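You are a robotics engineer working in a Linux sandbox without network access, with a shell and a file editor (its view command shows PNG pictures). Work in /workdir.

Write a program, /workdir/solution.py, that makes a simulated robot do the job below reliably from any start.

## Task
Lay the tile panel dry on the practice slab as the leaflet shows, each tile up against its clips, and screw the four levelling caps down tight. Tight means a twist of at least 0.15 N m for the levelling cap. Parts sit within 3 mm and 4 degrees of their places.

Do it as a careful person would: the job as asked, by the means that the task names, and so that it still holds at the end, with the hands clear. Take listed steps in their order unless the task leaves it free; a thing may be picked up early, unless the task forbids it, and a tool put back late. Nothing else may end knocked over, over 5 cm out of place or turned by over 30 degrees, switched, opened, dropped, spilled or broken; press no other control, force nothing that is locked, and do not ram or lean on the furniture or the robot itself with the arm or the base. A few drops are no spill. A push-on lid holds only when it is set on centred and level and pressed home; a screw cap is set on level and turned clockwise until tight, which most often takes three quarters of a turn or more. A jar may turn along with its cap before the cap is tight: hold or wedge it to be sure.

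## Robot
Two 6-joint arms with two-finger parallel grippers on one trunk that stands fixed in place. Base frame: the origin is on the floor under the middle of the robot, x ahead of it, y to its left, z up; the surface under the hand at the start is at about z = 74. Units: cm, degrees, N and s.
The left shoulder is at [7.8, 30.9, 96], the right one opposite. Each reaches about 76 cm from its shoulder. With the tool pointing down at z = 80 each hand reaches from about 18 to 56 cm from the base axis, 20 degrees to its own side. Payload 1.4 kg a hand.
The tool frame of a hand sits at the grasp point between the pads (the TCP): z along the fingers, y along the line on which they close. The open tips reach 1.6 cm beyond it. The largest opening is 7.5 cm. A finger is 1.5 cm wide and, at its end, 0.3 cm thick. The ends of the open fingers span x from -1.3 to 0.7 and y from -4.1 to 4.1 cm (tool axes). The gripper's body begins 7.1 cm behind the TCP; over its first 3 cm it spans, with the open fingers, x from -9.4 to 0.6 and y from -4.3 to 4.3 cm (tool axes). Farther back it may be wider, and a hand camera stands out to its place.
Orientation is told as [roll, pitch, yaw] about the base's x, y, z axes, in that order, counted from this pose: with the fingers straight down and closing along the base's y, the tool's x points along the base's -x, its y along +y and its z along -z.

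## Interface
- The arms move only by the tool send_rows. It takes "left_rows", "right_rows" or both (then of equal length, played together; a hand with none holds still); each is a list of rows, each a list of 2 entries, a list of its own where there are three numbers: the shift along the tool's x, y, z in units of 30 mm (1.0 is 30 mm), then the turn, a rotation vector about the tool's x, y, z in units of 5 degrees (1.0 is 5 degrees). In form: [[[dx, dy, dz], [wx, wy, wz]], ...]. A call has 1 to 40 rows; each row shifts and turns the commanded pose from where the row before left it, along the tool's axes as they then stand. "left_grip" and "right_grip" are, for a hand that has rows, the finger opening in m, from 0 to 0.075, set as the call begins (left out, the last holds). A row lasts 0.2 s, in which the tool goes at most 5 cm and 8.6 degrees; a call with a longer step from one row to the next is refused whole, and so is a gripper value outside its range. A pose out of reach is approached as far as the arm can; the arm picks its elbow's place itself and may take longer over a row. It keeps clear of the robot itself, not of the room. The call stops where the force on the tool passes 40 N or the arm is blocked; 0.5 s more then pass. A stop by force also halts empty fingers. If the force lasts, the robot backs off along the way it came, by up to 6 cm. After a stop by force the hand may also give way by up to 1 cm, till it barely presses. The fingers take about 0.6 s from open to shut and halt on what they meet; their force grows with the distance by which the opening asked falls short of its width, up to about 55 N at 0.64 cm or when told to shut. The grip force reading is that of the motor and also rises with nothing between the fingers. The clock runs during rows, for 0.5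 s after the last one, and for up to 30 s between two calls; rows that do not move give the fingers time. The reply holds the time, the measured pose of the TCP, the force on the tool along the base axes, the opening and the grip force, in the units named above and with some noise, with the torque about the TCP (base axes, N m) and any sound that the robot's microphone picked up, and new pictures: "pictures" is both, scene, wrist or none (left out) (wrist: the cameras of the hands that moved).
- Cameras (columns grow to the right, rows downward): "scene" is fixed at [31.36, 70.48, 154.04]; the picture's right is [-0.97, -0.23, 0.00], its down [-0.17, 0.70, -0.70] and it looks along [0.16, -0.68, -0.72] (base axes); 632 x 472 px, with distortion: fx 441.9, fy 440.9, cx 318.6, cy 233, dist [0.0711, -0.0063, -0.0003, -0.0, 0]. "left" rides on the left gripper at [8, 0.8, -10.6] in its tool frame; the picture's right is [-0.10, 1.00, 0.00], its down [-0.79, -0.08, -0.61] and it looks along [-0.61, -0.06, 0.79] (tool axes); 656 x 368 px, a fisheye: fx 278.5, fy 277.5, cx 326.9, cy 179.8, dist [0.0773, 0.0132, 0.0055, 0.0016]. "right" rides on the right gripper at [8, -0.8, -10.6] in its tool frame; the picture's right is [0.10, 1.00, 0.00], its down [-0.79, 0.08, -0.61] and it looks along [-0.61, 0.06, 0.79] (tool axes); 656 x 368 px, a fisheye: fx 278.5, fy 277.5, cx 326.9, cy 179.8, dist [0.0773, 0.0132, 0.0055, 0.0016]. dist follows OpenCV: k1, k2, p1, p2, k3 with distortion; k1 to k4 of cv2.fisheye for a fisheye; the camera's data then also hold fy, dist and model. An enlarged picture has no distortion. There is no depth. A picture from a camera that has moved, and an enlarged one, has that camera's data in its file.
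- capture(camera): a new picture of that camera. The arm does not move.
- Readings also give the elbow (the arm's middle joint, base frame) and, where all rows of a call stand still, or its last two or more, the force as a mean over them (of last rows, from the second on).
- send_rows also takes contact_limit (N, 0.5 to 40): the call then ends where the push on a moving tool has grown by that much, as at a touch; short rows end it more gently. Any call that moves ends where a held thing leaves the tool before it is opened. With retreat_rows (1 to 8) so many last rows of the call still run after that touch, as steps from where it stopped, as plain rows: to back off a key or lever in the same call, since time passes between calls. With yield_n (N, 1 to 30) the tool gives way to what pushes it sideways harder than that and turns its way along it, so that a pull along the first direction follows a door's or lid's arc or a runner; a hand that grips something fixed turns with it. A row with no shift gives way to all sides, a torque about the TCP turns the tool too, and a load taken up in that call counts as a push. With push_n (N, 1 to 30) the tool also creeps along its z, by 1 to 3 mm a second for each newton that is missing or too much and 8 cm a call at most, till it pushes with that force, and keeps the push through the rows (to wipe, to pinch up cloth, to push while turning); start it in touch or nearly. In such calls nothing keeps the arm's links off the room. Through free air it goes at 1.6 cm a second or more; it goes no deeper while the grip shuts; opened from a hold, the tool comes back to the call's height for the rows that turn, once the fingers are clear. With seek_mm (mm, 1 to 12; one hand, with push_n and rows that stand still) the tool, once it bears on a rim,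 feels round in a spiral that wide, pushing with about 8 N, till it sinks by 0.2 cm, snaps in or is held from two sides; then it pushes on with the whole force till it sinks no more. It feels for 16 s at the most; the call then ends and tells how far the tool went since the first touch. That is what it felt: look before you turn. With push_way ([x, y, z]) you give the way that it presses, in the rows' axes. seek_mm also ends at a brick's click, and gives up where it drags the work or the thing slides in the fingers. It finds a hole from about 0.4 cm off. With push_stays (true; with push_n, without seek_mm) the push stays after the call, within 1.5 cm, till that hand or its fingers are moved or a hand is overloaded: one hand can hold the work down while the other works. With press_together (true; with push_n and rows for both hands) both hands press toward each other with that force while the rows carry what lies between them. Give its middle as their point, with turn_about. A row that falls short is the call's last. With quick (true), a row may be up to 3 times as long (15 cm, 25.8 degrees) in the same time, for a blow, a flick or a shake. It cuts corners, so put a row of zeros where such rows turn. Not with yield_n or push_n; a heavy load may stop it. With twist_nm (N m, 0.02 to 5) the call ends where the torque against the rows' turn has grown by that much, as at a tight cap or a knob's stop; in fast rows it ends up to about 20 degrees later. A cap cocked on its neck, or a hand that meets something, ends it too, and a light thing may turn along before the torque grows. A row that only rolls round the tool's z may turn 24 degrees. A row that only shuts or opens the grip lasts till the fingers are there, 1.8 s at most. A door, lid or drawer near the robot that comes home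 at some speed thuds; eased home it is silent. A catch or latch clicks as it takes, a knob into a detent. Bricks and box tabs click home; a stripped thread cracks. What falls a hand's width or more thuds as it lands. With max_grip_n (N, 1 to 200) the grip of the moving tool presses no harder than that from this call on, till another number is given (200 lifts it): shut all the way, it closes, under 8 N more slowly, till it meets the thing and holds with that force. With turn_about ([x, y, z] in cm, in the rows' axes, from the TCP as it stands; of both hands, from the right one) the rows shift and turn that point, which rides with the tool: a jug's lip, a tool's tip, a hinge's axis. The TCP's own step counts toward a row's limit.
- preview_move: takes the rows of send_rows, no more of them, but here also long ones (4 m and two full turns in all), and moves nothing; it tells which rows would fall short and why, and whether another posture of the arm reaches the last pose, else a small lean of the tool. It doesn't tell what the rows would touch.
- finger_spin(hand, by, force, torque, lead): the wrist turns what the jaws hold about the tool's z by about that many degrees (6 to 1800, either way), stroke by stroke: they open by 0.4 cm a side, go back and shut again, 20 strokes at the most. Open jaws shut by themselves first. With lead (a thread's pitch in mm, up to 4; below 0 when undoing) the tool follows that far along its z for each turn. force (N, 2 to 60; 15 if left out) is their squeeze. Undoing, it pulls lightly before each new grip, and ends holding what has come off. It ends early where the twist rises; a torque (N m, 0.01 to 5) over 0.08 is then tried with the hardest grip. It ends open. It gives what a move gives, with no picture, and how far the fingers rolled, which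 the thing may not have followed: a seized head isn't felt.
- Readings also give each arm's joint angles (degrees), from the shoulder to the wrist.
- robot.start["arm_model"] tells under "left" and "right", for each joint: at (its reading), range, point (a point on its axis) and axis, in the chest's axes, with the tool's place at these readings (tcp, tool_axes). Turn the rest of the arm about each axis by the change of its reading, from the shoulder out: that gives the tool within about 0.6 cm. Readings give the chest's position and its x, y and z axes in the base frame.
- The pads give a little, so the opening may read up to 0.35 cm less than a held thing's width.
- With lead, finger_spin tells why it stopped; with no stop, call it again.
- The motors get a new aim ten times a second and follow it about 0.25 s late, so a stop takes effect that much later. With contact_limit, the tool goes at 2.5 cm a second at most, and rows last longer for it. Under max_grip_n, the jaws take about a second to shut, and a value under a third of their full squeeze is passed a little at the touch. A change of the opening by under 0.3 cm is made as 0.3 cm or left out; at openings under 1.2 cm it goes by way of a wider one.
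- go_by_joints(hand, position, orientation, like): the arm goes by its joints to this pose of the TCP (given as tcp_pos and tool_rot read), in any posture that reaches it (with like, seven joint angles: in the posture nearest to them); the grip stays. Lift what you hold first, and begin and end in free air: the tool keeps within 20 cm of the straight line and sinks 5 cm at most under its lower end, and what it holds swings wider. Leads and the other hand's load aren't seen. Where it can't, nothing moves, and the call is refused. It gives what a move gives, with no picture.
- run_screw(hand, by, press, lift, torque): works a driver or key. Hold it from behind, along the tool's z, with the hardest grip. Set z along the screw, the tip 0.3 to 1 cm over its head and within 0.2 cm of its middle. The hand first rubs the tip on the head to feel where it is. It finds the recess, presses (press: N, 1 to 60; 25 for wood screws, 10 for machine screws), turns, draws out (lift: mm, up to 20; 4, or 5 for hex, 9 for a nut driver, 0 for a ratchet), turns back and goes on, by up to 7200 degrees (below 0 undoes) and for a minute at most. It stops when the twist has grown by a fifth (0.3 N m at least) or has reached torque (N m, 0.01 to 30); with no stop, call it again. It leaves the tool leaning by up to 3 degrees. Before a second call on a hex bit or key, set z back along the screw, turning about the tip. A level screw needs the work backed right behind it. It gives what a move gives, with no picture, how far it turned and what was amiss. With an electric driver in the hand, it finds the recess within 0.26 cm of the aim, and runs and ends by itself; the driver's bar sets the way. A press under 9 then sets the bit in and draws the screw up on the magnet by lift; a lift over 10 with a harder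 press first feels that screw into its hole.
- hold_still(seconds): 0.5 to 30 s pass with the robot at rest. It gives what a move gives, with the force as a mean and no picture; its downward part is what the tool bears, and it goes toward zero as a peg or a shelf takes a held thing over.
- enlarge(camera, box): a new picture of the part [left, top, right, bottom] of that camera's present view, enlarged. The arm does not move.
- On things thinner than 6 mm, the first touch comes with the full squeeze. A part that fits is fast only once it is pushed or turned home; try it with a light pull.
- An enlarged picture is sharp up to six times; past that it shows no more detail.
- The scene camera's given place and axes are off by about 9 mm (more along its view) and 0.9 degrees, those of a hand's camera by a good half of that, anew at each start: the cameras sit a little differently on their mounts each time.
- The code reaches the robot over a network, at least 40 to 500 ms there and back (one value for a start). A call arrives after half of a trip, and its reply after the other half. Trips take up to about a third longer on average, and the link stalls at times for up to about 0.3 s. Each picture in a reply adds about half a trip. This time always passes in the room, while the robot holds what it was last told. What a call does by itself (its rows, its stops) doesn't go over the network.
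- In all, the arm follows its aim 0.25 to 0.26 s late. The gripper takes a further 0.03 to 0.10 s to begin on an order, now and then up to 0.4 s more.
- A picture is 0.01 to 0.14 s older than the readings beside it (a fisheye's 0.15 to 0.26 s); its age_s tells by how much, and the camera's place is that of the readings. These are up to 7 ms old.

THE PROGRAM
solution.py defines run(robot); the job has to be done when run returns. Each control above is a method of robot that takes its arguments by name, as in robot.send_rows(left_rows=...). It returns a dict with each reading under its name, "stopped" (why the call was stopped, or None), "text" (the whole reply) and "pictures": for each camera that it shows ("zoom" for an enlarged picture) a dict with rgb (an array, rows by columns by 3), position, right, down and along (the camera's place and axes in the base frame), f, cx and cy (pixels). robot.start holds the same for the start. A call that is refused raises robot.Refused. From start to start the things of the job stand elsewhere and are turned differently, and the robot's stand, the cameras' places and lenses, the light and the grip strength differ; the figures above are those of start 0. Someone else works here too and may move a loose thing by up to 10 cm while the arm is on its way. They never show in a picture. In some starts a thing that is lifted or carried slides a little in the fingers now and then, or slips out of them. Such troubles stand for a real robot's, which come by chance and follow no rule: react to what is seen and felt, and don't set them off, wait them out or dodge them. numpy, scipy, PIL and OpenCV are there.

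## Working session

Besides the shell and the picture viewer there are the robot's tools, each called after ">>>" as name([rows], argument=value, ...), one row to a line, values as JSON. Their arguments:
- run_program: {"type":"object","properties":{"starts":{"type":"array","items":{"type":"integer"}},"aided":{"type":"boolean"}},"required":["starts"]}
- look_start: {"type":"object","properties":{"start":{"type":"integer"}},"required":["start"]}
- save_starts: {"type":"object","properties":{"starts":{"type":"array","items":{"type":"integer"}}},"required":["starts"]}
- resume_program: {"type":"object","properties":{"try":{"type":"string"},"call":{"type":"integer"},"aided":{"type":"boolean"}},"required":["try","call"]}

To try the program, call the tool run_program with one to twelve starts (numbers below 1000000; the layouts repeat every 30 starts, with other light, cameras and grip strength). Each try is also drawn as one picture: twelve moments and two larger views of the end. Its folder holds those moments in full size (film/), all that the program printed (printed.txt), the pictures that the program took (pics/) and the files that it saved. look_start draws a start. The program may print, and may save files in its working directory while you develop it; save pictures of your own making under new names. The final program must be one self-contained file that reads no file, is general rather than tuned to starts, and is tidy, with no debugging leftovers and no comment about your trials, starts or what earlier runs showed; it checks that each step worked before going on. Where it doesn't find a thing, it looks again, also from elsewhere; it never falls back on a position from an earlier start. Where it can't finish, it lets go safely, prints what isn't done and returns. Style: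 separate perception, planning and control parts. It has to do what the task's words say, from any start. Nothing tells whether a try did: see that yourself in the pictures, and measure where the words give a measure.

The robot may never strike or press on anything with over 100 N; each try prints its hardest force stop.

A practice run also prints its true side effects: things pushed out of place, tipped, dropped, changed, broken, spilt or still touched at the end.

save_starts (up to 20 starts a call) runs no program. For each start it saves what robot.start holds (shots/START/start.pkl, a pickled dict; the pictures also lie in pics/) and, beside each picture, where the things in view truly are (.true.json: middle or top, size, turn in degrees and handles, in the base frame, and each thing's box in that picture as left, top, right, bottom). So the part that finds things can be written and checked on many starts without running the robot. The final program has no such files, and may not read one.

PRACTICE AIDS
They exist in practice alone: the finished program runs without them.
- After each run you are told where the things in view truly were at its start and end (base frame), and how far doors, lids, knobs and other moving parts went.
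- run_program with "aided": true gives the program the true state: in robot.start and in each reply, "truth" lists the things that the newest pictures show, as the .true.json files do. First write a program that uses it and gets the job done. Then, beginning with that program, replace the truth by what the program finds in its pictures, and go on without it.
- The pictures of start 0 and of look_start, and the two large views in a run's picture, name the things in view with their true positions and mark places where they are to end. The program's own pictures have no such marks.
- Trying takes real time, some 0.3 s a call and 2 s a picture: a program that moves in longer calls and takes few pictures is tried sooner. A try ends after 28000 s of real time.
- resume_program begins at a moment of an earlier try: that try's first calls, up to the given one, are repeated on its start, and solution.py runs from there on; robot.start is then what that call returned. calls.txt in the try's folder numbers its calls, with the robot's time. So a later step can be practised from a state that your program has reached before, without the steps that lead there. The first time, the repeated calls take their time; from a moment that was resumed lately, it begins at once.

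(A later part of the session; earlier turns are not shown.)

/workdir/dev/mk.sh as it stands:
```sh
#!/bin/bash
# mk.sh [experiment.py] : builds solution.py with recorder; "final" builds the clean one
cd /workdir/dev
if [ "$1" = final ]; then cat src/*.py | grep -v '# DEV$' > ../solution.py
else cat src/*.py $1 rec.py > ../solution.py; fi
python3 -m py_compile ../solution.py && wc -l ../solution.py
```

```bash
cd /workdir/dev; cp -r src src_022; ./mk.sh; cd /workdir; ls runs | cut -c1-3 | uniq -c | tail -12; grep -A3 "left the tool\|slipped out" runs/0{15,16,17,18,19,20,21}_*/log.txt | grep "STOPPED\|looking" | sed 's/the commanded pose.*//' | cut -c1-190
```

```text
2920 ../solution.py
      1 010
      3 011
      3 012
      1 013
      1 014
      1 015
     12 016
     12 017
     12 018
     12 019
     12 020
     12 021
runs/016_start19/log.txt:#456 STOPPED in serve: stopped in row 8 (left hand): the held thing left the tool; 
runs/016_start19/log.txt-#459 looking for green tile [-5.09  9.28  5.33]
runs/016_start3/log.txt:#232 STOPPED in serve: stopped in row 7 (left hand): the held thing left the tool; 
runs/016_start3/log.txt-#235 looking for white tile [ 1.42 40.48  3.12]
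runs/017_start32/log.txt:#98 STOPPED in serve: stopped in row 9 (right hand): the held thing left the tool; 
runs/017_start32/log.txt-#101 looking for edge trim [  0.99 -23.98   4.23]
runs/017_start37/log.txt:#558 STOPPED in serve: stopped in row 7 (left hand): the held thing left the tool; 
runs/017_start37/log.txt-#561 looking for green tile [-5.85 10.55  3.65]
runs/017_start40/log.txt:#438 STOPPED in serve: stopped in row 7 (left hand): the held thing left the tool; 
runs/017_start40/log.txt-#441 looking for green tile [ 2.74 31.91  3.22]
runs/017_start48/log.txt:#248 STOPPED in serve: stopped in row 8 (right hand): the held thing left the tool; 
runs/017_start48/log.txt-#251 looking for black tile [ -1.19 -18.79   4.55]
runs/017_start48/log.txt:#459 STOPPED in serve: stopped in row 9 (left hand): the held thing left the tool; 
runs/017_start48/log.txt-#462 looking for green tile [-0.43 19.2   3.43]
runs/017_start49/log.txt:#86 STOPPED in serve: stopped in row 8 (right hand): the held thing left the tool; 
runs/017_start49/log.txt-#89 looking for edge trim [  4.59 -25.89   5.95]
runs/017_start49/log.txt:#484 STOPPED in serve: stopped in row 10 (left hand): the held thing left the tool; 
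runs/017_start49/log.txt-#487 looking for green tile [-7.1  16.75  3.65]
runs/017_start55/log.txt:#418 STOPPED in serve: stopped in row 7 (left hand): the held thing left the tool; 
runs/017_start55/log.txt-#421 looking for green tile [ 1.74 31.31  3.01]
runs/018_start89/log.txt:#227 STOPPED in serve: stopped in row 7 (right hand): the held thing left the tool; 
runs/018_start89/log.txt-#230 looking for black tile [ -9.93 -31.94   2.7 ]
runs/018_start89/log.txt:#357 STOPPED in serve: stopped in row 6 (left hand): the held thing left the tool; 
runs/018_start89/log.txt-#360 looking for white tile [ 5.2  28.35  4.7 ]
runs/018_start89/log.txt:#407 STOPPED in serve: stopped in row 7 (left hand): the held thing left the tool; 
runs/018_start89/log.txt-#410 looking for green tile [-4.75 34.49  4.4 ]
runs/018_start89/log.txt:#426 STOPPED in serve: stopped in row 7 (left hand): the held thing left the tool; 
runs/018_start89/log.txt-#429 looking for green tile [-2.96 20.18  3.82]
runs/019_start117/log.txt:#262 STOPPED in serve: stopped in row 7 (right hand): the held thing left the tool; 
runs/019_start117/log.txt-#265 looking for white tile [ -6.48 -37.61   4.4 ]
runs/019_start117/log.txt:#306 STOPPED in serve: stopped in row 7 (right hand): the held thing left the tool; 
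runs/019_start117/log.txt-#309 looking for green tile [-11.59 -25.66   2.88]
runs/019_start117/log.txt:#504 STOPPED in serve: stopped in row 8 (left hand): the held thing left the tool; 
runs/019_start117/log.txt-#507 looking for green tile [-5.73 28.97  2.84]
runs/020_start122/log.txt:#375 STOPPED in serve: stopped in row 6 (left hand): the held thing left the tool; 
runs/020_start122/log.txt-#378 looking for green tile [-9.49 40.24  2.88]
runs/020_start134/log.txt:#53 STOPPED in serve: stopped in row 6 (right hand): the held thing left the tool; 
runs/020_start134/log.txt-#56 looking for edge trim [  8.34 -21.41   2.68]
runs/020_start141/log.txt:#392 STOPPED in serve: stopped in row 6 (left hand): the held thing left the tool; 
runs/020_start141/log.txt-#395 looking for white tile [ 6.31 16.77  3.49]
runs/021_start167/log.txt:#338 STOPPED in serve: stopped in row 6 (left hand): the held thing left the tool; 
runs/021_start167/log.txt-#341 looking for white tile [-10.42  30.88   2.52]grep: runs/015_*/log.txt: No such file or directory
```

>>> run_program(starts=[183,189,196,204,207,209,192,194,201,182,190,186])

```text
start 183: the program ran to its end; ended at 1771 s after 854 calls; force stops 0; side effects: none; picture: runs/022_start183/film.png
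truly, at the start (base frame, cm): black brick tile middle [36.6, -28.4, 75.7], turned -2.0 degrees; white brick tile middle [38.0, 36.0, 75.7], turned 0.0 degrees; white brick tile middle [50.7, 44.0, 75.7], turned 2.0 degrees; white brick tile middle [38.3, -40.5, 75.6], turned -112.0 degrees; green brick tile middle [38.0, 44.0, 75.7], turned 0.0 degrees; green brick tile middle [38.0, 28.0, 75.7], turned 2.0 degrees; white brick tile middle [50.7, 28.0, 75.7], turned -2.0 degrees; green brick tile middle [50.7, 36.0, 75.7], turned 0.0 degrees; green brick tile middle [36.5, -20.4, 75.7], turned 2.0 degrees; levelling clip middle [49.4, -18.6, 76.8], turned -161.0 degrees; levelling clip middle [45.6, -23.8, 76.8], turned 87.0 degrees; levelling clip middle [46.8, -31.2, 76.8], turned 0.0 degrees; levelling clip middle [46.8, -37.0, 76.8], turned 0.0 degrees; edge trim middle [52.4, -37.3, 75.9], turned 2.0 degrees; edge trim middle [59.3, -28.2, 75.9], turned 0.0 degrees; levelling cap middle [60.7, 45.0, 76.9], turned -90.0 degrees
truly, at the end (base frame, cm): black brick tile middle [50.0, 4.0, 76.7], turned 90.0 degrees; white brick tile middle [55.4, 4.0, 76.7], turned -90.0 degrees; white brick tile middle [50.0, 14.4, 76.7], turned -90.0 degrees; white brick tile middle [50.0, -6.3, 76.7], turned 91.0 degrees; green brick tile middle [44.7, -6.3, 76.7], turned -89.0 degrees; green brick tile middle [44.6, 14.4, 76.7], turned 89.0 degrees; white brick tile middle [44.6, 4.1, 76.7], turned -90.0 degrees; green brick tile middle [55.3, 14.4, 76.7], turned -89.0 degrees; green brick tile middle [55.4, -6.4, 76.7], turned 90.0 degrees; edge trim middle [50.1, 20.0, 76.5], turned 90.0 degrees; edge trim middle [50.1, -11.9, 76.5], turned -90.0 degrees; levelling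 cap middle [47.3, 9.2, 78.9], turned -88.0 degrees; levelling cap middle [52.7, -1.2, 78.9], turned -114.0 degrees; levelling cap middle [52.7, 9.2, 78.9], turned -103.0 degrees; levelling cap middle [47.3, -1.2, 78.9], turned 93.0 degrees; tile board middle [47.7, 36.0, 74.6], turned -90.0 degrees
The panel is laid and its caps are tight.
END #854 t 1771 real 2291 cpu 102

start 189: the program ran to its end; ended at 2154 s after 1056 calls; force stops 0; side effects: none; picture: runs/022_start189/film.png
truly, at the start (base frame, cm): black brick tile middle [38.3, -45.7, 75.7], turned -1.0 degrees; white brick tile middle [39.1, 19.7, 75.7], turned 2.0 degrees; white brick tile middle [51.5, 28.1, 75.7], turned 4.0 degrees; white brick tile middle [33.2, -53.3, 75.7], turned -7.0 degrees; green brick tile middle [38.8, 27.7, 75.7], turned 2.0 degrees; green brick tile middle [37.5, 11.1, 75.7], turned -4.0 degrees; white brick tile middle [52.0, 12.1, 75.7], turned 0.0 degrees; green brick tile middle [51.8, 20.1, 75.7], turned 2.0 degrees; green brick tile middle [38.1, -37.7, 75.7], turned 3.0 degrees; levelling clip middle [50.4, -35.1, 76.8], turned -62.0 degrees; levelling clip middle [48.4, -42.6, 76.8], turned 1.0 degrees; levelling clip middle [48.5, -48.4, 76.8], turned 1.0 degrees; levelling clip middle [48.6, -54.2, 76.8], turned 1.0 degrees; edge trim middle [55.5, -45.4, 75.9], turned 1.0 degrees; edge trim middle [61.0, -45.3, 75.9], turned 1.0 degrees; levelling cap middle [61.5, 29.4, 76.9], turned -88.0 degrees
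truly, at the end (base frame, cm): black brick tile middle [50.0, -11.0, 76.7], turned 91.0 degrees; white brick tile middle [50.0, -21.4, 76.7], turned 90.0 degrees; white brick tile middle [55.4, -11.0, 76.7], turned -90.0 degrees; white brick tile middle [50.1, -0.6, 76.7], turned 90.0 degrees; green brick tile middle [44.7, -0.6, 76.7], turned -90.0 degrees; green brick tile middle [55.3, -21.5, 76.7], turned 89.0 degrees; white brick tile middle [44.6, -11.0, 76.7], turned -89.0 degrees; green brick tile middle [44.6, -21.3, 76.7], turned -90.0 degrees; green brick tile middle [55.5, -0.7, 76.7], turned 89.0 degrees; levelling clip middle [47.3, -5.8, 77.5], turned 89.0 degrees; edge trim middle [50.1, 4.9, 76.5], turned 90.0 degrees; edge trim middle [50.1, -27.0, 76.5], turned 90.0 degrees; levelling cap middle [52.7, -5.8, 78.9], turned -121.0 degrees; levelling cap middle [47.3, -16.2, 78.9], turned 142.0 degrees; levelling cap middle [52.7, -16.2, 78.9], turned -149.0 degrees; levelling cap middle [47.3, -5.8, 78.9], turned -53.0 degrees
The panel is laid and its caps are tight.
END #1056 t 2154 real 2643 cpu 137

start 196: the program ran to its end; ended at 1716 s after 790 calls; force stops 0; side effects: none; picture: runs/022_start196/film.png
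truly, at the start (base frame, cm): black brick tile middle [34.3, -33.0, 75.7], turned -2.0 degrees; white brick tile middle [34.3, 31.0, 75.7], turned 0.0 degrees; white brick tile middle [47.0, 39.0, 75.7], turned 2.0 degrees; white brick tile middle [36.0, -44.7, 75.7], turned -60.0 degrees; green brick tile middle [34.3, 39.0, 75.7], turned 0.0 degrees; green brick tile middle [29.8, 22.6, 75.7], turned -161.0 degrees; white brick tile middle [47.0, 23.0, 75.7], turned -2.0 degrees; green brick tile middle [47.0, 31.0, 75.7], turned 0.0 degrees; green brick tile middle [34.3, -25.0, 75.7], turned 2.0 degrees; levelling clip middle [44.5, -24.3, 76.8], turned 0.0 degrees; levelling clip middle [44.5, -30.1, 76.8], turned 0.0 degrees; levelling clip middle [44.5, -35.9, 76.8], turned 0.0 degrees; levelling clip middle [44.5, -41.7, 76.8], turned 0.0 degrees; edge trim middle [51.5, -33.0, 75.9], turned 0.0 degrees; edge trim middle [58.1, -40.6, 75.9], turned -170.0 degrees; levelling cap middle [57.0, 40.0, 76.9], turned -90.0 degrees
truly, at the end (base frame, cm): black brick tile middle [45.0, -1.0, 76.7], turned 90.0 degrees; white brick tile middle [45.0, 9.4, 76.7], turned -89.0 degrees; white brick tile middle [39.6, -0.9, 76.7], turned -90.0 degrees; white brick tile middle [45.0, -11.3, 76.7], turned 90.0 degrees; green brick tile middle [50.4, 9.4, 76.7], turned -89.0 degrees; green brick tile middle [39.6, -11.4, 76.7], turned 91.0 degrees; white brick tile middle [50.4, -1.0, 76.7], turned -89.0 degrees; green brick tile middle [39.7, 9.4, 76.7], turned -91.0 degrees; green brick tile middle [50.3, -11.4, 76.7], turned 90.0 degrees; levelling clip middle [42.3, 4.2, 77.5], turned 88.0 degrees; levelling clip middle [42.3, -6.2, 77.5], turned 89.0 degrees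; edge trim middle [45.1, 15.0, 76.5], turned -90.0 degrees; edge trim middle [45.1, -16.9, 76.5], turned 90.0 degrees; levelling cap middle [47.7, -6.2, 78.9], turned -103.0 degrees; levelling cap middle [42.3, -6.2, 78.9], turned -109.0 degrees; levelling cap middle [47.7, 4.2, 78.9], turned -114.0 degrees
The panel is laid and its caps are tight.
END #790 t 1716 real 2108 cpu 92

start 204: the program ran to its end; ended at 1953 s after 817 calls; force stops 0; side effects: none; picture: runs/022_start204/film.png
truly, at the start (base frame, cm): black brick tile middle [32.4, -28.8, 75.7], turned 0.0 degrees; white brick tile middle [34.3, 36.0, 75.7], turned 0.0 degrees; white brick tile middle [47.0, 44.0, 75.7], turned 2.0 degrees; white brick tile middle [26.7, -37.2, 75.7], turned -7.0 degrees; green brick tile middle [34.3, 44.0, 75.7], turned 0.0 degrees; green brick tile middle [34.3, 28.0, 75.7], turned 2.0 degrees; white brick tile middle [47.0, 28.0, 75.7], turned -2.0 degrees; green brick tile middle [47.0, 36.0, 75.7], turned 0.0 degrees; green brick tile middle [32.1, -20.8, 75.7], turned 4.0 degrees; levelling clip middle [45.0, -20.4, 76.8], turned 88.0 degrees; levelling clip middle [42.5, -25.5, 76.8], turned 2.0 degrees; levelling clip middle [45.3, -31.2, 76.8], turned -69.0 degrees; levelling clip middle [42.9, -37.1, 76.8], turned 2.0 degrees; edge trim middle [49.6, -28.2, 75.9], turned 2.0 degrees; edge trim middle [54.0, -34.9, 75.9], turned 10.0 degrees; levelling cap middle [57.0, 45.0, 76.9], turned -90.0 degrees
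truly, at the end (base frame, cm): black brick tile middle [45.0, 4.0, 76.7], turned 90.0 degrees; white brick tile middle [45.0, 14.4, 76.7], turned -89.0 degrees; white brick tile middle [50.3, 4.0, 76.7], turned -90.0 degrees; white brick tile middle [45.1, -6.4, 76.7], turned 91.0 degrees; green brick tile middle [39.5, -6.3, 76.7], turned -92.0 degrees; green brick tile middle [39.6, 14.4, 76.7], turned -90.0 degrees; white brick tile middle [39.6, 4.0, 76.7], turned -90.0 degrees; green brick tile middle [50.3, 14.4, 76.7], turned 90.0 degrees; green brick tile middle [50.3, -6.5, 76.7], turned 90.0 degrees; levelling clip middle [42.3, 9.2, 77.5], turned 88.0 degrees; edge trim middle [45.1, -12.0, 76.5], turned 90.0 degrees; edge trim middle [45.1, 20.0, 76.5], turned 90.0 degrees; levelling cap middle [42.3, 9.2, 78.9], turned -101.0 degrees; levelling cap middle [47.7, 9.2, 78.9], turned 138.0 degrees; levelling cap middle [47.7, -1.2, 78.9], turned 144.0 degrees; levelling cap middle [42.3, -1.1, 78.9], turned 73.0 degrees
The panel is laid and its caps are tight.
END #817 t 1953 real 2340 cpu 98

start 207: the program ran to its end; ended at 1734 s after 819 calls; force stops 0; side effects: none; picture: runs/022_start207/film.png
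truly, at the start (base frame, cm): black brick tile middle [33.1, -29.9, 75.7], turned -1.0 degrees; white brick tile middle [34.3, 36.0, 75.7], turned 0.0 degrees; white brick tile middle [47.0, 44.0, 75.7], turned 2.0 degrees; white brick tile middle [27.7, -39.3, 75.7], turned -1.0 degrees; green brick tile middle [34.3, 44.0, 75.7], turned 0.0 degrees; green brick tile middle [34.3, 28.0, 75.7], turned 2.0 degrees; white brick tile middle [46.7, 27.0, 75.7], turned -23.0 degrees; green brick tile middle [47.0, 36.0, 75.7], turned 0.0 degrees; green brick tile middle [33.0, -21.9, 75.7], turned 3.0 degrees; levelling clip middle [43.2, -21.1, 76.8], turned 1.0 degrees; levelling clip middle [43.3, -26.9, 76.8], turned 1.0 degrees; levelling clip middle [43.3, -32.7, 76.8], turned 1.0 degrees; levelling clip middle [41.5, -38.7, 76.8], turned 77.0 degrees; edge trim middle [52.9, -31.0, 75.9], turned -3.0 degrees; edge trim middle [55.8, -29.6, 75.9], turned 1.0 degrees; levelling cap middle [57.0, 45.0, 76.9], turned -90.0 degrees
truly, at the end (base frame, cm): black brick tile middle [45.0, 4.0, 76.7], turned 90.0 degrees; white brick tile middle [45.0, 14.4, 76.7], turned -89.0 degrees; white brick tile middle [50.4, 4.0, 76.7], turned -90.0 degrees; white brick tile middle [39.6, 4.0, 76.7], turned 90.0 degrees; green brick tile middle [39.7, 14.4, 76.7], turned -90.0 degrees; green brick tile middle [39.7, -6.4, 76.7], turned -89.0 degrees; white brick tile middle [45.0, -6.4, 76.7], turned -89.0 degrees; green brick tile middle [50.4, 14.3, 76.7], turned 90.0 degrees; green brick tile middle [50.3, -6.4, 76.7], turned 90.0 degrees; levelling clip middle [42.3, -1.2, 77.5], turned 89.0 degrees; levelling clip middle [42.3, 9.2, 77.5], turned 88.0 degrees;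 edge trim middle [45.1, 20.0, 76.5], turned -90.0 degrees; edge trim middle [45.1, -11.9, 76.5], turned 90.0 degrees; levelling cap middle [42.3, 9.2, 78.9], turned -103.0 degrees; levelling cap middle [47.7, 9.2, 78.9], turned -166.0 degrees; levelling cap middle [42.3, -1.2, 78.9], turned -150.0 degrees
The panel is laid and its caps are tight.
END #819 t 1734 real 2167 cpu 102

start 209: the program ran to its end; ended at 2478 s after 1107 calls; force stops 0; side effects: none; picture: runs/022_start209/film.png
truly, at the start (base frame, cm): black brick tile middle [39.3, -28.0, 75.7], turned -2.0 degrees; white brick tile middle [38.3, 35.9, 75.7], turned -1.0 degrees; white brick tile middle [51.1, 43.7, 75.7], turned 1.0 degrees; white brick tile middle [40.0, -38.1, 75.7], turned 93.0 degrees; green brick tile middle [33.5, 42.7, 75.7], turned 6.0 degrees; green brick tile middle [38.2, 27.9, 75.7], turned 1.0 degrees; white brick tile middle [50.9, 27.7, 75.7], turned -3.0 degrees; green brick tile middle [51.0, 35.7, 75.7], turned -1.0 degrees; green brick tile middle [39.3, -20.0, 75.7], turned 2.0 degrees; levelling clip middle [49.5, -19.3, 76.8], turned 0.0 degrees; levelling clip middle [49.5, -25.1, 76.8], turned 0.0 degrees; levelling clip middle [50.0, -34.4, 76.8], turned 24.0 degrees; levelling clip middle [49.3, -41.4, 76.1], turned 178.0 degrees; edge trim middle [57.8, -37.8, 75.9], turned 174.0 degrees; edge trim middle [62.0, -28.0, 75.9], turned 0.0 degrees; levelling cap middle [61.2, 44.6, 76.9], turned -91.0 degrees
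truly, at the end (base frame, cm): black brick tile middle [50.0, 4.0, 76.7], turned 91.0 degrees; white brick tile middle [49.9, 14.4, 76.7], turned 91.0 degrees; white brick tile middle [55.4, 4.0, 76.7], turned -90.0 degrees; white brick tile middle [50.1, -6.4, 76.7], turned -89.0 degrees; green brick tile middle [55.3, 14.5, 76.7], turned -88.0 degrees; green brick tile middle [44.8, -6.4, 76.7], turned -88.0 degrees; white brick tile middle [44.6, 4.0, 76.7], turned -89.0 degrees; green brick tile middle [44.8, 14.5, 76.7], turned 89.0 degrees; green brick tile middle [55.3, -6.4, 76.7], turned 89.0 degrees; levelling clip middle [52.7, 9.2, 77.5], turned -92.0 degrees; edge trim middle [50.1, 20.0, 76.5], turned -90.0 degrees; edge trim middle [50.0, -12.0, 76.5], turned -90.0 degrees; levelling cap middle [52.7, 9.2, 78.9], turned -98.0 degrees; levelling cap middle [47.3, 9.2, 78.9], turned -109.0 degrees; levelling cap middle [52.7, -1.2, 78.9], turned 154.0 degrees; levelling cap middle [47.3, -1.2, 78.9], turned 62.0 degrees
The panel is laid and its caps are tight.
END #1107 t 2478 real 3084 cpu 124

start 192: the program ran to its end; ended at 1969 s after 921 calls; force stops 0; side effects: none; picture: runs/022_start192/film.png
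truly, at the start (base frame, cm): black brick tile middle [40.4, -23.5, 75.7], turned -174.0 degrees; white brick tile middle [44.3, 41.0, 75.7], turned 0.0 degrees; white brick tile middle [57.0, 49.0, 75.7], turned 2.0 degrees; white brick tile middle [43.1, -30.9, 75.7], turned -5.0 degrees; green brick tile middle [44.3, 49.0, 75.7], turned 0.0 degrees; green brick tile middle [44.3, 33.0, 75.7], turned 2.0 degrees; white brick tile middle [57.0, 33.0, 75.7], turned -2.0 degrees; green brick tile middle [57.0, 41.0, 75.7], turned 0.0 degrees; green brick tile middle [44.0, -14.9, 75.7], turned -1.0 degrees; levelling clip middle [54.2, -14.7, 76.8], turned -3.0 degrees; levelling clip middle [53.9, -20.5, 76.8], turned -3.0 degrees; levelling clip middle [53.6, -26.3, 76.8], turned -3.0 degrees; levelling clip middle [53.3, -32.1, 76.8], turned -3.0 degrees; edge trim middle [60.7, -23.8, 75.9], turned -3.0 degrees; edge trim middle [64.5, -22.5, 75.9], turned 177.0 degrees; levelling cap middle [67.0, 50.0, 76.9], turned -90.0 degrees
truly, at the end (base frame, cm): black brick tile middle [55.0, 9.0, 76.7], turned -90.0 degrees; white brick tile middle [54.9, 19.4, 76.7], turned 90.0 degrees; white brick tile middle [54.9, -1.4, 76.7], turned -90.0 degrees; white brick tile middle [49.6, 9.0, 76.7], turned 90.0 degrees; green brick tile middle [49.7, 19.4, 76.7], turned -91.0 degrees; green brick tile middle [49.6, -1.3, 76.7], turned -90.0 degrees; white brick tile middle [60.4, 9.0, 76.7], turned -89.0 degrees; green brick tile middle [60.4, 19.4, 76.7], turned -90.0 degrees; green brick tile middle [60.3, -1.4, 76.7], turned 91.0 degrees; edge trim middle [54.9, 25.0, 76.5], turned 90.0 degrees; edge trim middle [55.1, -6.9, 76.5], turned 90.0 degrees; levelling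 cap middle [57.7, 3.8, 78.9], turned -115.0 degrees; levelling cap middle [57.7, 14.2, 78.9], turned -126.0 degrees; levelling cap middle [52.3, 14.2, 78.9], turned -140.0 degrees; levelling cap middle [52.3, 3.8, 78.9], turned 19.0 degrees; tile board middle [54.0, 41.0, 74.6], turned -90.0 degrees
The panel is laid and its caps are tight.
END #921 t 1969 real 2446 cpu 112

start 194: the program ran to its end; ended at 1830 s after 890 calls; force stops 0; side effects: none; picture: runs/022_start194/film.png
truly, at the start (base frame, cm): black brick tile middle [29.9, -43.8, 75.7], turned 3.0 degrees; white brick tile middle [36.2, 20.6, 75.7], turned -1.0 degrees; white brick tile middle [48.9, 28.5, 75.7], turned 1.0 degrees; white brick tile middle [34.1, -54.5, 75.7], turned -164.0 degrees; green brick tile middle [36.2, 28.6, 75.7], turned -1.0 degrees; green brick tile middle [36.1, 12.6, 75.7], turned 1.0 degrees; white brick tile middle [48.8, 12.5, 75.7], turned -3.0 degrees; green brick tile middle [48.9, 20.5, 75.7], turned -1.0 degrees; green brick tile middle [29.8, -33.8, 75.7], turned 167.0 degrees; levelling clip middle [39.9, -33.3, 76.8], turned 149.0 degrees; levelling clip middle [40.9, -39.3, 76.8], turned 25.0 degrees; levelling clip middle [38.3, -46.6, 76.8], turned 80.0 degrees; levelling clip middle [45.0, -56.2, 76.3], turned -90.0 degrees; edge trim middle [50.1, -43.5, 75.9], turned 0.0 degrees; edge trim middle [57.1, -51.5, 75.9], turned 6.0 degrees; levelling cap middle [59.0, 29.4, 76.9], turned -91.0 degrees
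truly, at the end (base frame, cm): black brick tile middle [45.0, -11.0, 76.7], turned 90.0 degrees; white brick tile middle [45.0, -0.6, 76.7], turned -90.0 degrees; white brick tile middle [50.4, -11.0, 76.7], turned -90.0 degrees; white brick tile middle [45.0, -21.4, 76.7], turned -90.0 degrees; green brick tile middle [39.6, -0.6, 76.7], turned -90.0 degrees; green brick tile middle [50.3, -0.5, 76.7], turned 91.0 degrees; white brick tile middle [39.7, -11.0, 76.7], turned -90.0 degrees; green brick tile middle [39.7, -21.4, 76.7], turned -89.0 degrees; green brick tile middle [50.3, -21.4, 76.7], turned -91.0 degrees; levelling clip middle [47.7, -5.8, 77.5], turned 88.0 degrees; edge trim middle [45.1, 5.0, 76.5], turned 90.0 degrees; edge trim middle [45.1, -27.0, 76.5], turned 90.0 degrees; levelling cap middle [47.7, -5.8, 78.9], turned -106.0 degrees; levelling cap middle [42.3, -5.8, 78.9], turned -114.0 degrees; levelling cap middle [42.3, -16.2, 78.9], turned 20.0 degrees; levelling cap middle [47.7, -16.2, 78.9], turned -144.0 degrees
The panel is laid and its caps are tight.
END #890 t 1830 real 2308 cpu 105

start 201: the program ran to its end; ended at 1987 s after 861 calls; force stops 0; side effects: none; picture: runs/022_start201/film.png
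truly, at the start (base frame, cm): black brick tile middle [37.9, -22.6, 75.7], turned -1.0 degrees; white brick tile middle [40.1, 39.9, 75.7], turned 1.0 degrees; white brick tile middle [52.6, 48.2, 75.7], turned 3.0 degrees; white brick tile middle [33.3, -29.3, 75.7], turned -177.0 degrees; green brick tile middle [39.9, 47.9, 75.7], turned 1.0 degrees; green brick tile middle [40.3, 31.9, 75.7], turned 3.0 degrees; white brick tile middle [53.0, 32.2, 75.7], turned -1.0 degrees; green brick tile middle [52.8, 40.2, 75.7], turned 1.0 degrees; green brick tile middle [34.1, -14.4, 75.7], turned 2.0 degrees; levelling clip middle [48.0, -13.7, 76.8], turned 1.0 degrees; levelling clip middle [48.1, -19.5, 76.8], turned 1.0 degrees; levelling clip middle [48.2, -25.3, 76.8], turned 1.0 degrees; levelling clip middle [52.0, -33.7, 76.8], turned -160.0 degrees; edge trim middle [55.1, -22.3, 75.9], turned 1.0 degrees; edge trim middle [60.6, -22.2, 75.9], turned 1.0 degrees; levelling cap middle [62.5, 49.5, 76.9], turned -89.0 degrees
truly, at the end (base frame, cm): black brick tile middle [50.0, 9.0, 76.7], turned 90.0 degrees; white brick tile middle [50.0, -1.4, 76.7], turned -89.0 degrees; white brick tile middle [49.9, 19.4, 76.7], turned -89.0 degrees; white brick tile middle [44.6, 9.0, 76.7], turned -90.0 degrees; green brick tile middle [44.6, 19.4, 76.7], turned 90.0 degrees; green brick tile middle [44.6, -1.4, 76.7], turned -89.0 degrees; white brick tile middle [55.3, 9.0, 76.7], turned -90.0 degrees; green brick tile middle [55.4, 19.4, 76.7], turned -88.0 degrees; green brick tile middle [55.3, -1.4, 76.7], turned 90.0 degrees; edge trim middle [50.1, 25.0, 76.5], turned -90.0 degrees; edge trim middle [50.1, -7.0, 76.5], turned -90.0 degrees; levelling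 cap middle [47.3, 3.8, 78.9], turned -99.0 degrees; levelling cap middle [52.7, 14.2, 78.9], turned -105.0 degrees; levelling cap middle [52.7, 3.8, 78.9], turned -125.0 degrees; levelling cap middle [47.3, 14.2, 78.9], turned -101.0 degrees; tile board middle [49.8, 40.2, 74.6], turned -89.0 degrees
The panel is laid and its caps are tight.
END #861 t 1987 real 2361 cpu 107

start 182: the program ran to its end; ended at 1864 s after 918 calls; force stops 0; side effects: none; picture: runs/022_start182/film.png
truly, at the start (base frame, cm): black brick tile middle [42.2, -37.2, 75.7], turned -2.0 degrees; white brick tile middle [44.3, 26.0, 75.7], turned 0.0 degrees; white brick tile middle [57.0, 34.0, 75.7], turned 2.0 degrees; white brick tile middle [37.6, -47.6, 75.7], turned 132.0 degrees; green brick tile middle [44.3, 34.0, 75.7], turned 0.0 degrees; green brick tile middle [44.3, 18.0, 75.7], turned 2.0 degrees; white brick tile middle [57.0, 18.0, 75.7], turned -2.0 degrees; green brick tile middle [57.0, 26.0, 75.7], turned 0.0 degrees; green brick tile middle [42.2, -29.2, 75.7], turned 2.0 degrees; levelling clip middle [52.3, -27.3, 76.8], turned 84.0 degrees; levelling clip middle [52.4, -34.3, 76.8], turned 0.0 degrees; levelling clip middle [52.4, -40.1, 76.8], turned 0.0 degrees; levelling clip middle [49.5, -46.1, 76.8], turned -180.0 degrees; edge trim middle [58.2, -34.7, 75.9], turned -166.0 degrees; edge trim middle [64.9, -37.2, 75.9], turned 0.0 degrees; levelling cap middle [67.0, 35.0, 76.9], turned -90.0 degrees
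truly, at the end (base frame, cm): black brick tile middle [55.0, -6.0, 76.7], turned 90.0 degrees; white brick tile middle [55.0, 4.4, 76.7], turned -90.0 degrees; white brick tile middle [60.4, -6.0, 76.7], turned -91.0 degrees; white brick tile middle [55.0, -16.3, 76.7], turned -89.0 degrees; green brick tile middle [49.7, -16.3, 76.7], turned -89.0 degrees; green brick tile middle [49.7, 4.5, 76.7], turned -90.0 degrees; white brick tile middle [49.6, -6.0, 76.7], turned -90.0 degrees; green brick tile middle [60.4, 4.3, 76.7], turned -90.0 degrees; green brick tile middle [60.3, -16.4, 76.7], turned 90.0 degrees; levelling clip middle [57.7, -11.2, 77.5], turned 88.0 degrees; edge trim middle [55.1, 10.0, 76.5], turned -90.0 degrees; edge trim middle [55.1, -21.9, 76.5], turned 90.0 degrees; levelling cap middle [57.7, -0.8, 78.9], turned -94.0 degrees; levelling cap middle [52.3, -11.2, 78.9], turned -111.0 degrees; levelling cap middle [57.7, -11.2, 78.9], turned -99.0 degrees; levelling cap middle [52.3, -0.8, 78.9], turned -149.0 degrees
The panel is laid and its caps are tight.
END #918 t 1864 real 2393 cpu 106

start 190: the program ran to its end; ended at 2137 s after 953 calls; force stops 0; side effects: none; picture: runs/022_start190/film.png
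truly, at the start (base frame, cm): black brick tile middle [42.3, -37.8, 75.7], turned -1.0 degrees; white brick tile middle [44.3, 26.0, 75.7], turned 0.0 degrees; white brick tile middle [57.0, 34.0, 75.7], turned 2.0 degrees; white brick tile middle [40.1, -47.5, 75.7], turned -125.0 degrees; green brick tile middle [44.3, 34.0, 75.7], turned 0.0 degrees; green brick tile middle [44.3, 18.0, 75.7], turned 2.0 degrees; white brick tile middle [57.0, 18.0, 75.7], turned -2.0 degrees; green brick tile middle [57.0, 26.0, 75.7], turned 0.0 degrees; green brick tile middle [42.1, -29.8, 75.7], turned 3.0 degrees; levelling clip middle [53.4, -29.8, 76.8], turned -151.0 degrees; levelling clip middle [52.4, -34.7, 76.8], turned 1.0 degrees; levelling clip middle [52.5, -40.5, 76.8], turned 1.0 degrees; levelling clip middle [53.6, -49.0, 76.8], turned -177.0 degrees; edge trim middle [60.9, -42.7, 75.9], turned -171.0 degrees; edge trim middle [65.0, -37.4, 75.9], turned 1.0 degrees; levelling cap middle [67.0, 35.0, 76.9], turned -90.0 degrees
truly, at the end (base frame, cm): black brick tile middle [55.0, -6.0, 76.7], turned 90.0 degrees; white brick tile middle [60.4, -6.1, 76.7], turned -90.0 degrees; white brick tile middle [55.0, 4.4, 76.7], turned -91.0 degrees; white brick tile middle [55.0, -16.4, 76.7], turned 90.0 degrees; green brick tile middle [49.7, 4.4, 76.7], turned -90.0 degrees; green brick tile middle [60.4, -16.4, 76.7], turned 90.0 degrees; white brick tile middle [49.6, -6.0, 76.7], turned -90.0 degrees; green brick tile middle [60.5, 4.3, 76.7], turned -91.0 degrees; green brick tile middle [49.6, -16.4, 76.7], turned 91.0 degrees; edge trim middle [55.1, -22.0, 76.5], turned -90.0 degrees; edge trim middle [55.1, 10.0, 76.5], turned 90.0 degrees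; levelling cap middle [57.6, -0.8, 78.9], turned -131.0 degrees; levelling cap middle [57.7, -11.2, 78.9], turned 12.0 degrees; levelling cap middle [52.3, -11.2, 78.9], turned -136.0 degrees; levelling cap middle [52.3, -0.8, 78.9], turned 107.0 degrees; clip board middle [52.0, -37.6, 74.6], turned -89.0 degrees
The panel is laid and its caps are tight.
END #953 t 2137 real 2608 cpu 117

start 186: the program ran to its end; ended at 2293 s after 1126 calls; force stops 0; side effects: none; picture: runs/022_start186/film.png
truly, at the start (base frame, cm): black brick tile middle [44.3, -28.0, 75.7], turned -2.0 degrees; white brick tile middle [44.3, 36.0, 75.7], turned 0.0 degrees; white brick tile middle [57.0, 44.0, 75.7], turned 2.0 degrees; white brick tile middle [39.5, -39.7, 75.7], turned -122.0 degrees; green brick tile middle [44.3, 44.0, 75.7], turned 0.0 degrees; green brick tile middle [39.1, 26.2, 75.7], turned -93.0 degrees; white brick tile middle [57.0, 28.0, 75.7], turned -2.0 degrees; green brick tile middle [57.0, 36.0, 75.7], turned 0.0 degrees; green brick tile middle [44.3, -20.0, 75.7], turned 2.0 degrees; levelling clip middle [54.5, -19.3, 76.8], turned 0.0 degrees; levelling clip middle [54.5, -25.1, 76.8], turned 0.0 degrees; levelling clip middle [54.5, -30.9, 76.8], turned 0.0 degrees; levelling clip middle [54.5, -36.7, 76.8], turned 0.0 degrees; edge trim middle [61.5, -28.0, 75.9], turned 0.0 degrees; edge trim middle [62.0, -44.2, 74.5], turned 90.0 degrees; levelling cap middle [67.0, 45.0, 76.9], turned -90.0 degrees
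truly, at the end (base frame, cm): 
The panel is laid and its caps are tight.
END #1126 t 2293 real 2990 cpu 236
```

View /workdir/runs/022_start186/film.png

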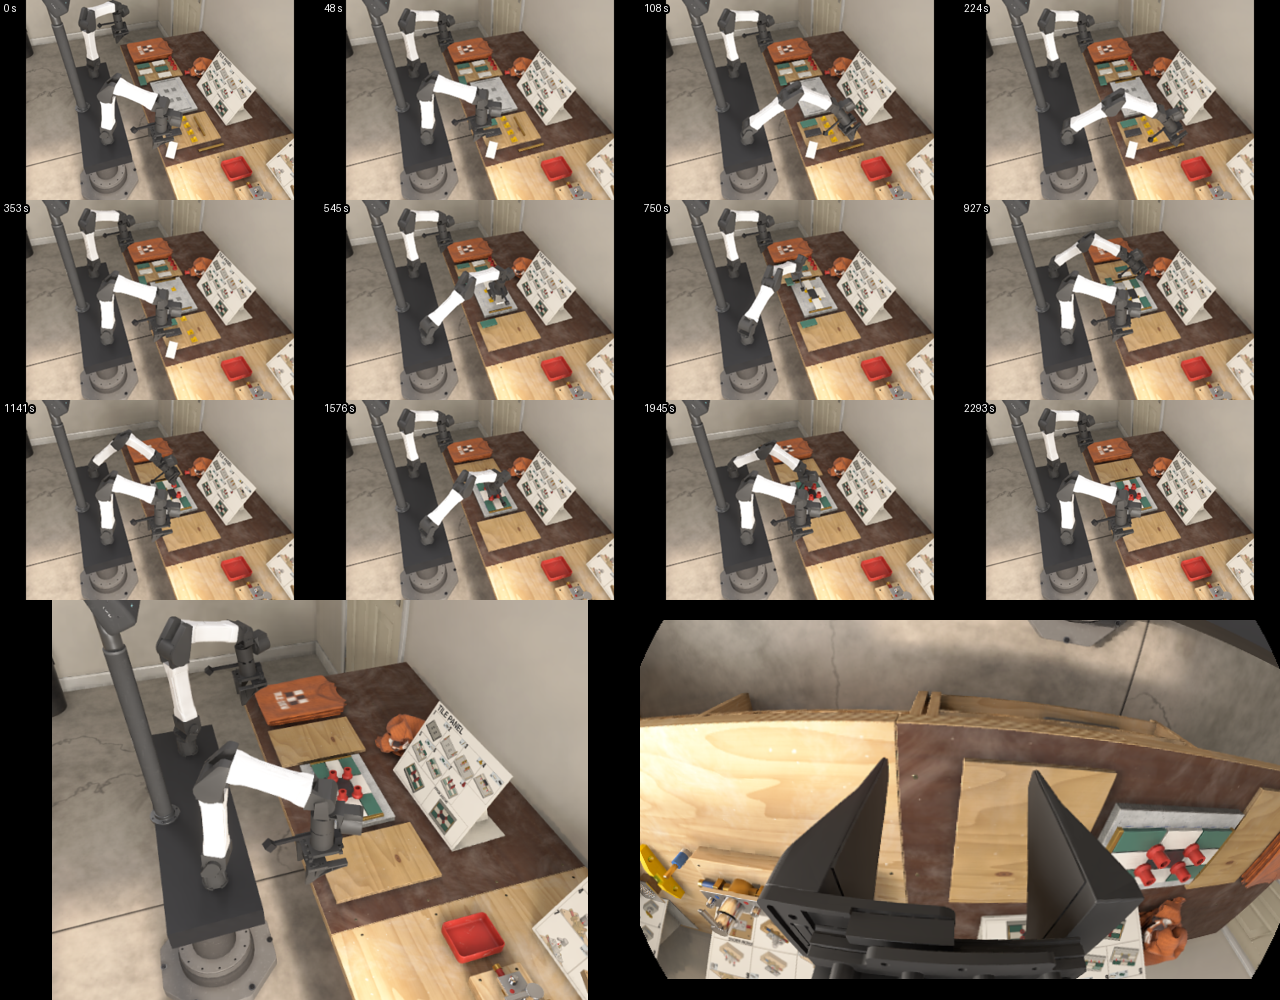

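```bash
cd /workdir; grep "STOPPED\|NOT SEATED\|no pick\|looking for\|loosen\|far off" runs/022_*/log.txt | sed 's/the commanded pose.*//' | cut -c1-190; cd dev; cat t72.py | head -30; cat t73.py | head -20; cat t74.py | head -20
```

```text
runs/022_start186/log.txt:#112 the edge trim at y = -16: no pick after the approach False
runs/022_start186/log.txt:#112 looking for edge trim [  6.18 -47.98  -0.93]
runs/022_start186/log.txt:#121 the edge trim at y = -16: no pick after the approach True
runs/022_start186/log.txt:#352 STOPPED in serve: stopped in row 1 (left hand): the held thing left the tool; 
runs/022_start186/log.txt:#355 looking for white tile [ 2.96 40.51  3.47]
runs/022_start186/log.txt:   far off [ 0.59 -0.35  0.8  -0.72 -1.59  0.47]
runs/022_start186/log.txt:#459 STOPPED in serve: stopped in row 8 (right hand): the held thing left the tool; 
runs/022_start186/log.txt:#462 looking for green tile [-7.57 15.38  4.6 ]
runs/022_start186/log.txt:   far off [-0.62 -0.02 -0.82  0.19  1.37 -0.18]
runs/022_start186/log.txt:#750 the cap at x = -3, y = -5: no pick after the approach True
runs/022_start186/log.txt:#759 the cap at x = -3, y = -5: no pick after the approach True
runs/022_start186/log.txt:#768 the cap at x = -3, y = -5: no pick after the approach True
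runs/022_start186/log.txt:#778 the cap at x = -3, y = -5: no pick after the approach True
runs/022_start186/log.txt:#787 the cap at x = -3, y = -5: no pick after the approach True
runs/022_start186/log.txt:#1023 STOPPED in screw: out of reach
runs/022_start186/log.txt:#1069 STOPPED in screw: out of reach
runs/022_start189/log.txt:#197 the black tile in the middle row at y = 0: no pick after the approach False
runs/022_start189/log.txt:#197 looking for black tile [-13.89 -36.2   -1.71]
runs/022_start189/log.txt:#616 the green tile in the near row at y = 10: no pick after the approach False
runs/022_start189/log.txt:#616 looking for green tile [-10.66  38.95  -0.63]
runs/022_start190/log.txt:   far off [ 0.87  0.11  1.07  0.61 -2.2   0.07]
runs/022_start192/log.txt:   far off [-0.72 -0.22 -0.71 -0.6   1.66 -0.14]
runs/022_start194/log.txt:#783 loosen the cap at x = -3, y = -5
runs/022_start196/log.txt:   far off [ 0.81 -0.55  0.57 -1.32 -1.31  0.34]
runs/022_start201/log.txt:#96 the edge trim at y = -16: no pick after the approach False
runs/022_start201/log.txt:#96 looking for edge trim [ 10.71 -31.12  -0.26]
runs/022_start209/log.txt:#292 the green tile in the far row at y = -10: no pick after the approach False
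runs/022_start209/log.txt:#292 looking for green tile [-10.79 -24.08  -0.39]
runs/022_start209/log.txt:#821 loosen the cap at x = 3, y = -5
runs/022_start209/log.txt:#848 loosen the cap at x = 3, y = 5
runs/022_start209/log.txt:#969 loosen the cap at x = -3, y = -5
runs/022_start209/log.txt:#979 loosen the cap at x = -3, y = 5
import glob,re,sys,numpy as np
np.set_printoptions(precision=2,suppress=True,linewidth=190)
def v(s):return np.array(list(map(float,s.split())))
rows=[]
for f in sorted(sum((glob.glob(f'/workdir/runs/{b}_*/log.txt') for b in sys.argv[2:]),[])):
    cur=None;name=''
    for l in open(f):
        m=re.match(r'#\d+ (the .*?): (left|right)',l)
        if m:name=m[1]
        m=re.match(r'  #(\d+) put True (.*)',l)
        if m:cur=dict(run=f.split('/')[-2],n=m[1],name=name,put=m[2],sl=[],seen=None,res='retry',hover=None,grip=None);rows.append(cur);continue
        if re.match(r'  #(\d+) put False',l) or l.startswith('--'):cur=None
        if cur is None:continue
        if m:=re.match(r'   hover \[(.*?)\]',l):cur['hover']=v(m[1])[:3]
        if m:=re.match(r'   slide .* miss \[(.*?)\]',l):cur['sl'].append(v(m[1]))
        if m:=re.match(r'   #\d+ grip (\w+) (SLID)?',l):
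            if cur['seen'] is None and cur['sl']:cur['grip']=m[1][0]+('S' if m[2] else '')
        if m:=re.match(r'   seen \[(.*?)\]',l):cur['seen']=v(m[1])
        if 'inspect' in l:cur['res']='ok'
        if 'NOT SEATED' in l:cur['res']='BAD'
R=[r for r in rows if sys.argv[1] in r['name'] and r['sl']]
print(len(R),{k:sum(r['res']==k for r in R) for k in('ok','retry','BAD')})
for r in R:
    z=min(s[2] for s in r['sl'])
    if z<-.3 or r['res']!='ok' or (r['seen'] is not None and r['seen'][2]>.27):print(r['run'][:3],r['run'][9:],r['n'],r['name'][4:].replace('tile in the ','').replace('row at ',''),re.search(r'yaw\S+ t\S+ r\S+',r['put'])[0],'hz',r['hover'][2],'z',np.array([s[2] for s in r['sl']]),'y',r['sl'][-1][1],r['grip'],None if r['seen'] is None else r['seen'][:4],r['res'])
import collections
print(collections.Counter((len(r['sl']),r['res']) for r in R))
import glob,re,sys,numpy as np
np.set_printoptions(precision=2,suppress=True,linewidth=190)
for f in sorted(sum((glob.glob(f'/workdir/runs/{b}_*/log.txt') for b in sys.argv[1:]),[])):
    name=None;pre={};post={};t=False;loos=0
    for l in open(f):
        if m:=re.match(r'#\d+ review the (.*)',l):name=m[1]
        elif re.match(r'#\d+ tighten',l):t=True;name=None
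        elif re.match(r'#\d+ loosen',l):loos+=1
        elif re.match(r'#\d+ the',l):name=None
        if name and ('near' in name or 'far' in name) and (m:=re.match(r'   #\d+ inspect \S+ \[.*?\] \[(.*?)\]',l)):
            e=np.array(list(map(float,m[1].split())));s=1 if 'far' in name else -1
            k=('F' if s>0 else 'N')+name.split('=')[-1].strip()
            (post if t else pre)[k]=(e[0]*s,e[5],e[0]*s+4.5*np.radians(abs(e[5])))
    print(f.split('/')[-2][:3],f.split('/')[-2][9:].rjust(3),'L',loos,' '.join(f"{k}:{pre.get(k,[0]*3)[2]:.2f}>{post[k][2]:.2f}({post[k][0]:.2f})" for k in sorted(post)))
import glob,re,sys,numpy as np,collections
np.set_printoptions(precision=2,suppress=True,linewidth=190)
def v(s):return np.array(list(map(float,s.split())))
G=collections.defaultdict(list)
for f in sorted(sum((glob.glob(f'/workdir/runs/{b}_*/log.txt') for b in sys.argv[1:]),[])):
    cur=None;name=''
    for l in open(f):
        if m:=re.match(r'#\d+ (the .*?): (left|right)',l):name=m[1]
        if m:=re.match(r'  #(\d+) put True .*yaw(-?\d+) t(-?\d+).*\[(.*?)\]$',l.rstrip()):
            cur=None
            if 'middle' in name:cur=dict(p=v(m[4])[1],lv=[],sl=[],seen=np.nan);G[name[4:9],int(np.sign(int(m[2]))),cur['p']].append(cur)
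            continue
        if 'put False' in l or l.startswith('--'):cur=None
        if cur is None:continue
        if m:=re.match(r'   level .*\[(.*?)\]',l):cur['lv'].append(v(m[1]))
        if m:=re.match(r'   slide .* miss \[(.*?)\]',l):cur['sl'].append(v(m[1]))
        if m:=re.match(r'   seen \[(.*?)\]',l):cur['seen']=v(m[1])[1]*cur['p']
for k,R in sorted(G.items()):
    R=[r for r in R if r['sl']]
    a=np.array([[r['lv'][0][1]*r['p'],r['lv'][-1][1]*r['p'],r['lv'][0][0],r['sl'][0][1]*r['p'],r['seen']] for r in R]);free=np.array([len(r['sl'])<4 for r in R])
```

```bash
cd /workdir; awk '/^-- #7[0-4]/{p=1} p{print} /^-- #8[1-9]/{exit}' runs/022_start186/log.txt | cut -c1-200 | head -120
```

```text
-- #717 t 1154 real 1505 cpu 128
   #720 hover credit 0.96 [11.87 41.15  0.77] True
#720 the cap at x = -3, y = 5: left [11.3 41.   2. ] yaw11 t46 r-0 cost 1.0 lean 0
   at 1 [-0.07  0.01 -0.14  0.    0.11 -0.07]
   width 2.62 2.6
   #726 grip True  [ 0.08  0.01 -0.02 -0.03  0.74 -0.01] False
   #729 grip True  [ 0.   -0.    0.01  0.12  0.04 -0.15] False
  #729 put True [-3.1  5.6  5.1] yaw-50 t47 r0 0.0 [0. 0. 0.]
   hover [-0.29  0.04 -0.3   0.19  0.56  0.1 ]
   level 0.7 rise -0.10 [-0.05  0.15 -0.11  0.31  0.18 -0.02]
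   level -0.2 rise -0.09 [-0.13  0.01 -0.1   0.33  0.29  0.05]
   slide [ 0.   0.  -1.2] miss [-0.07  0.24 -0.19] [0.26 0.3  0.99]
   #738 inspect None [0.92] [ 0.02  0.2   1.19 -0.15 -0.12 -5.07] sd [0.04 0.05 0.04 0.47 0.46 2.36] True True
-- #738 t 1188 real 1546 cpu 135
   far off [-0.62 -0.02 -0.82  0.19  1.37 -0.18]
   #744 hover credit 0.77 [18.83 21.31 -0.2 ] True
   #747 hover credit 0.83 [18.81 21.27 -0.18] True
   #750 hover credit 0.82 [18.98 21.33 -0.22] True
#750 the cap at x = -3, y = -5: no pick after the approach True
-- #750 t 1210 real 1568 cpu 141
   #753 hover credit 0.85 [18.82 21.26 -0.2 ] True
   #756 hover credit 0.86 [18.91 21.24 -0.31] True
   #759 hover credit 0.87 [18.81 21.26 -0.19] True
#759 the cap at x = -3, y = -5: no pick after the approach True
-- #759 t 1241 real 1610 cpu 164
   #762 hover credit 0.87 [18.91 21.23 -0.32] True
   #765 hover credit 0.83 [18.85 21.25 -0.22] True
   #768 hover credit 0.84 [18.96 21.32 -0.25] True
#768 the cap at x = -3, y = -5: no pick after the approach True
-- #768 t 1255 real 1629 cpu 169
   #771 hover credit 0.85 [18.84 21.24 -0.23] True
   #775 hover credit 0.86 [18.92 21.23 -0.33] True
   #778 hover credit 0.84 [18.84 21.22 -0.25] True
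#778 the cap at x = -3, y = -5: no pick after the approach True
-- #778 t 1288 real 1675 cpu 194
   #781 hover credit 0.86 [18.96 21.3  -0.25] True
   #784 hover credit 0.87 [18.8  21.26 -0.18] True
   #787 hover credit 0.85 [18.93 21.32 -0.25] True
#787 the cap at x = -3, y = -5: no pick after the approach True
-- #787 t 1301 real 1693 cpu 199
   #790 hover credit 0.83 [18.84 21.27 -0.2 ] True
   #793 hover credit 0.85 [18.87 21.25 -0.3 ] True
   #796 hover credit 0.85 [18.84 21.24 -0.23] True
#796 the cap at x = -3, y = -5: left [16.8 21.4  0.3] yaw-9 t47 r15 cost 11.6 lean 91
   at 1 [ 0.04  0.11  0.15 -0.05 -0.13  0.21]
   width 3.71 3.76
   #802 grip True  [ 0.18  0.02  0.08 -0.06  0.48  0.06] True
   #805 grip True  [-0.   -0.    0.01  0.03 -0.11 -0.01] True
  #805 put False [-6.1 -8.5  3.6] yaw-68 t40 r-30 3.6 [0. 0. 0.]
   hover [ 0.08  0.09 -0.05 -0.03 -0.18  0.19]
   level 0.9 rise 0.00 [0.05 0.08 0.   0.07 0.1  0.16]
   level -0.2 rise -0.03 [-0.11  0.11 -0.03  0.04  0.24 -0.08]
-- #811 t 1355 real 1782 cpu 222
```

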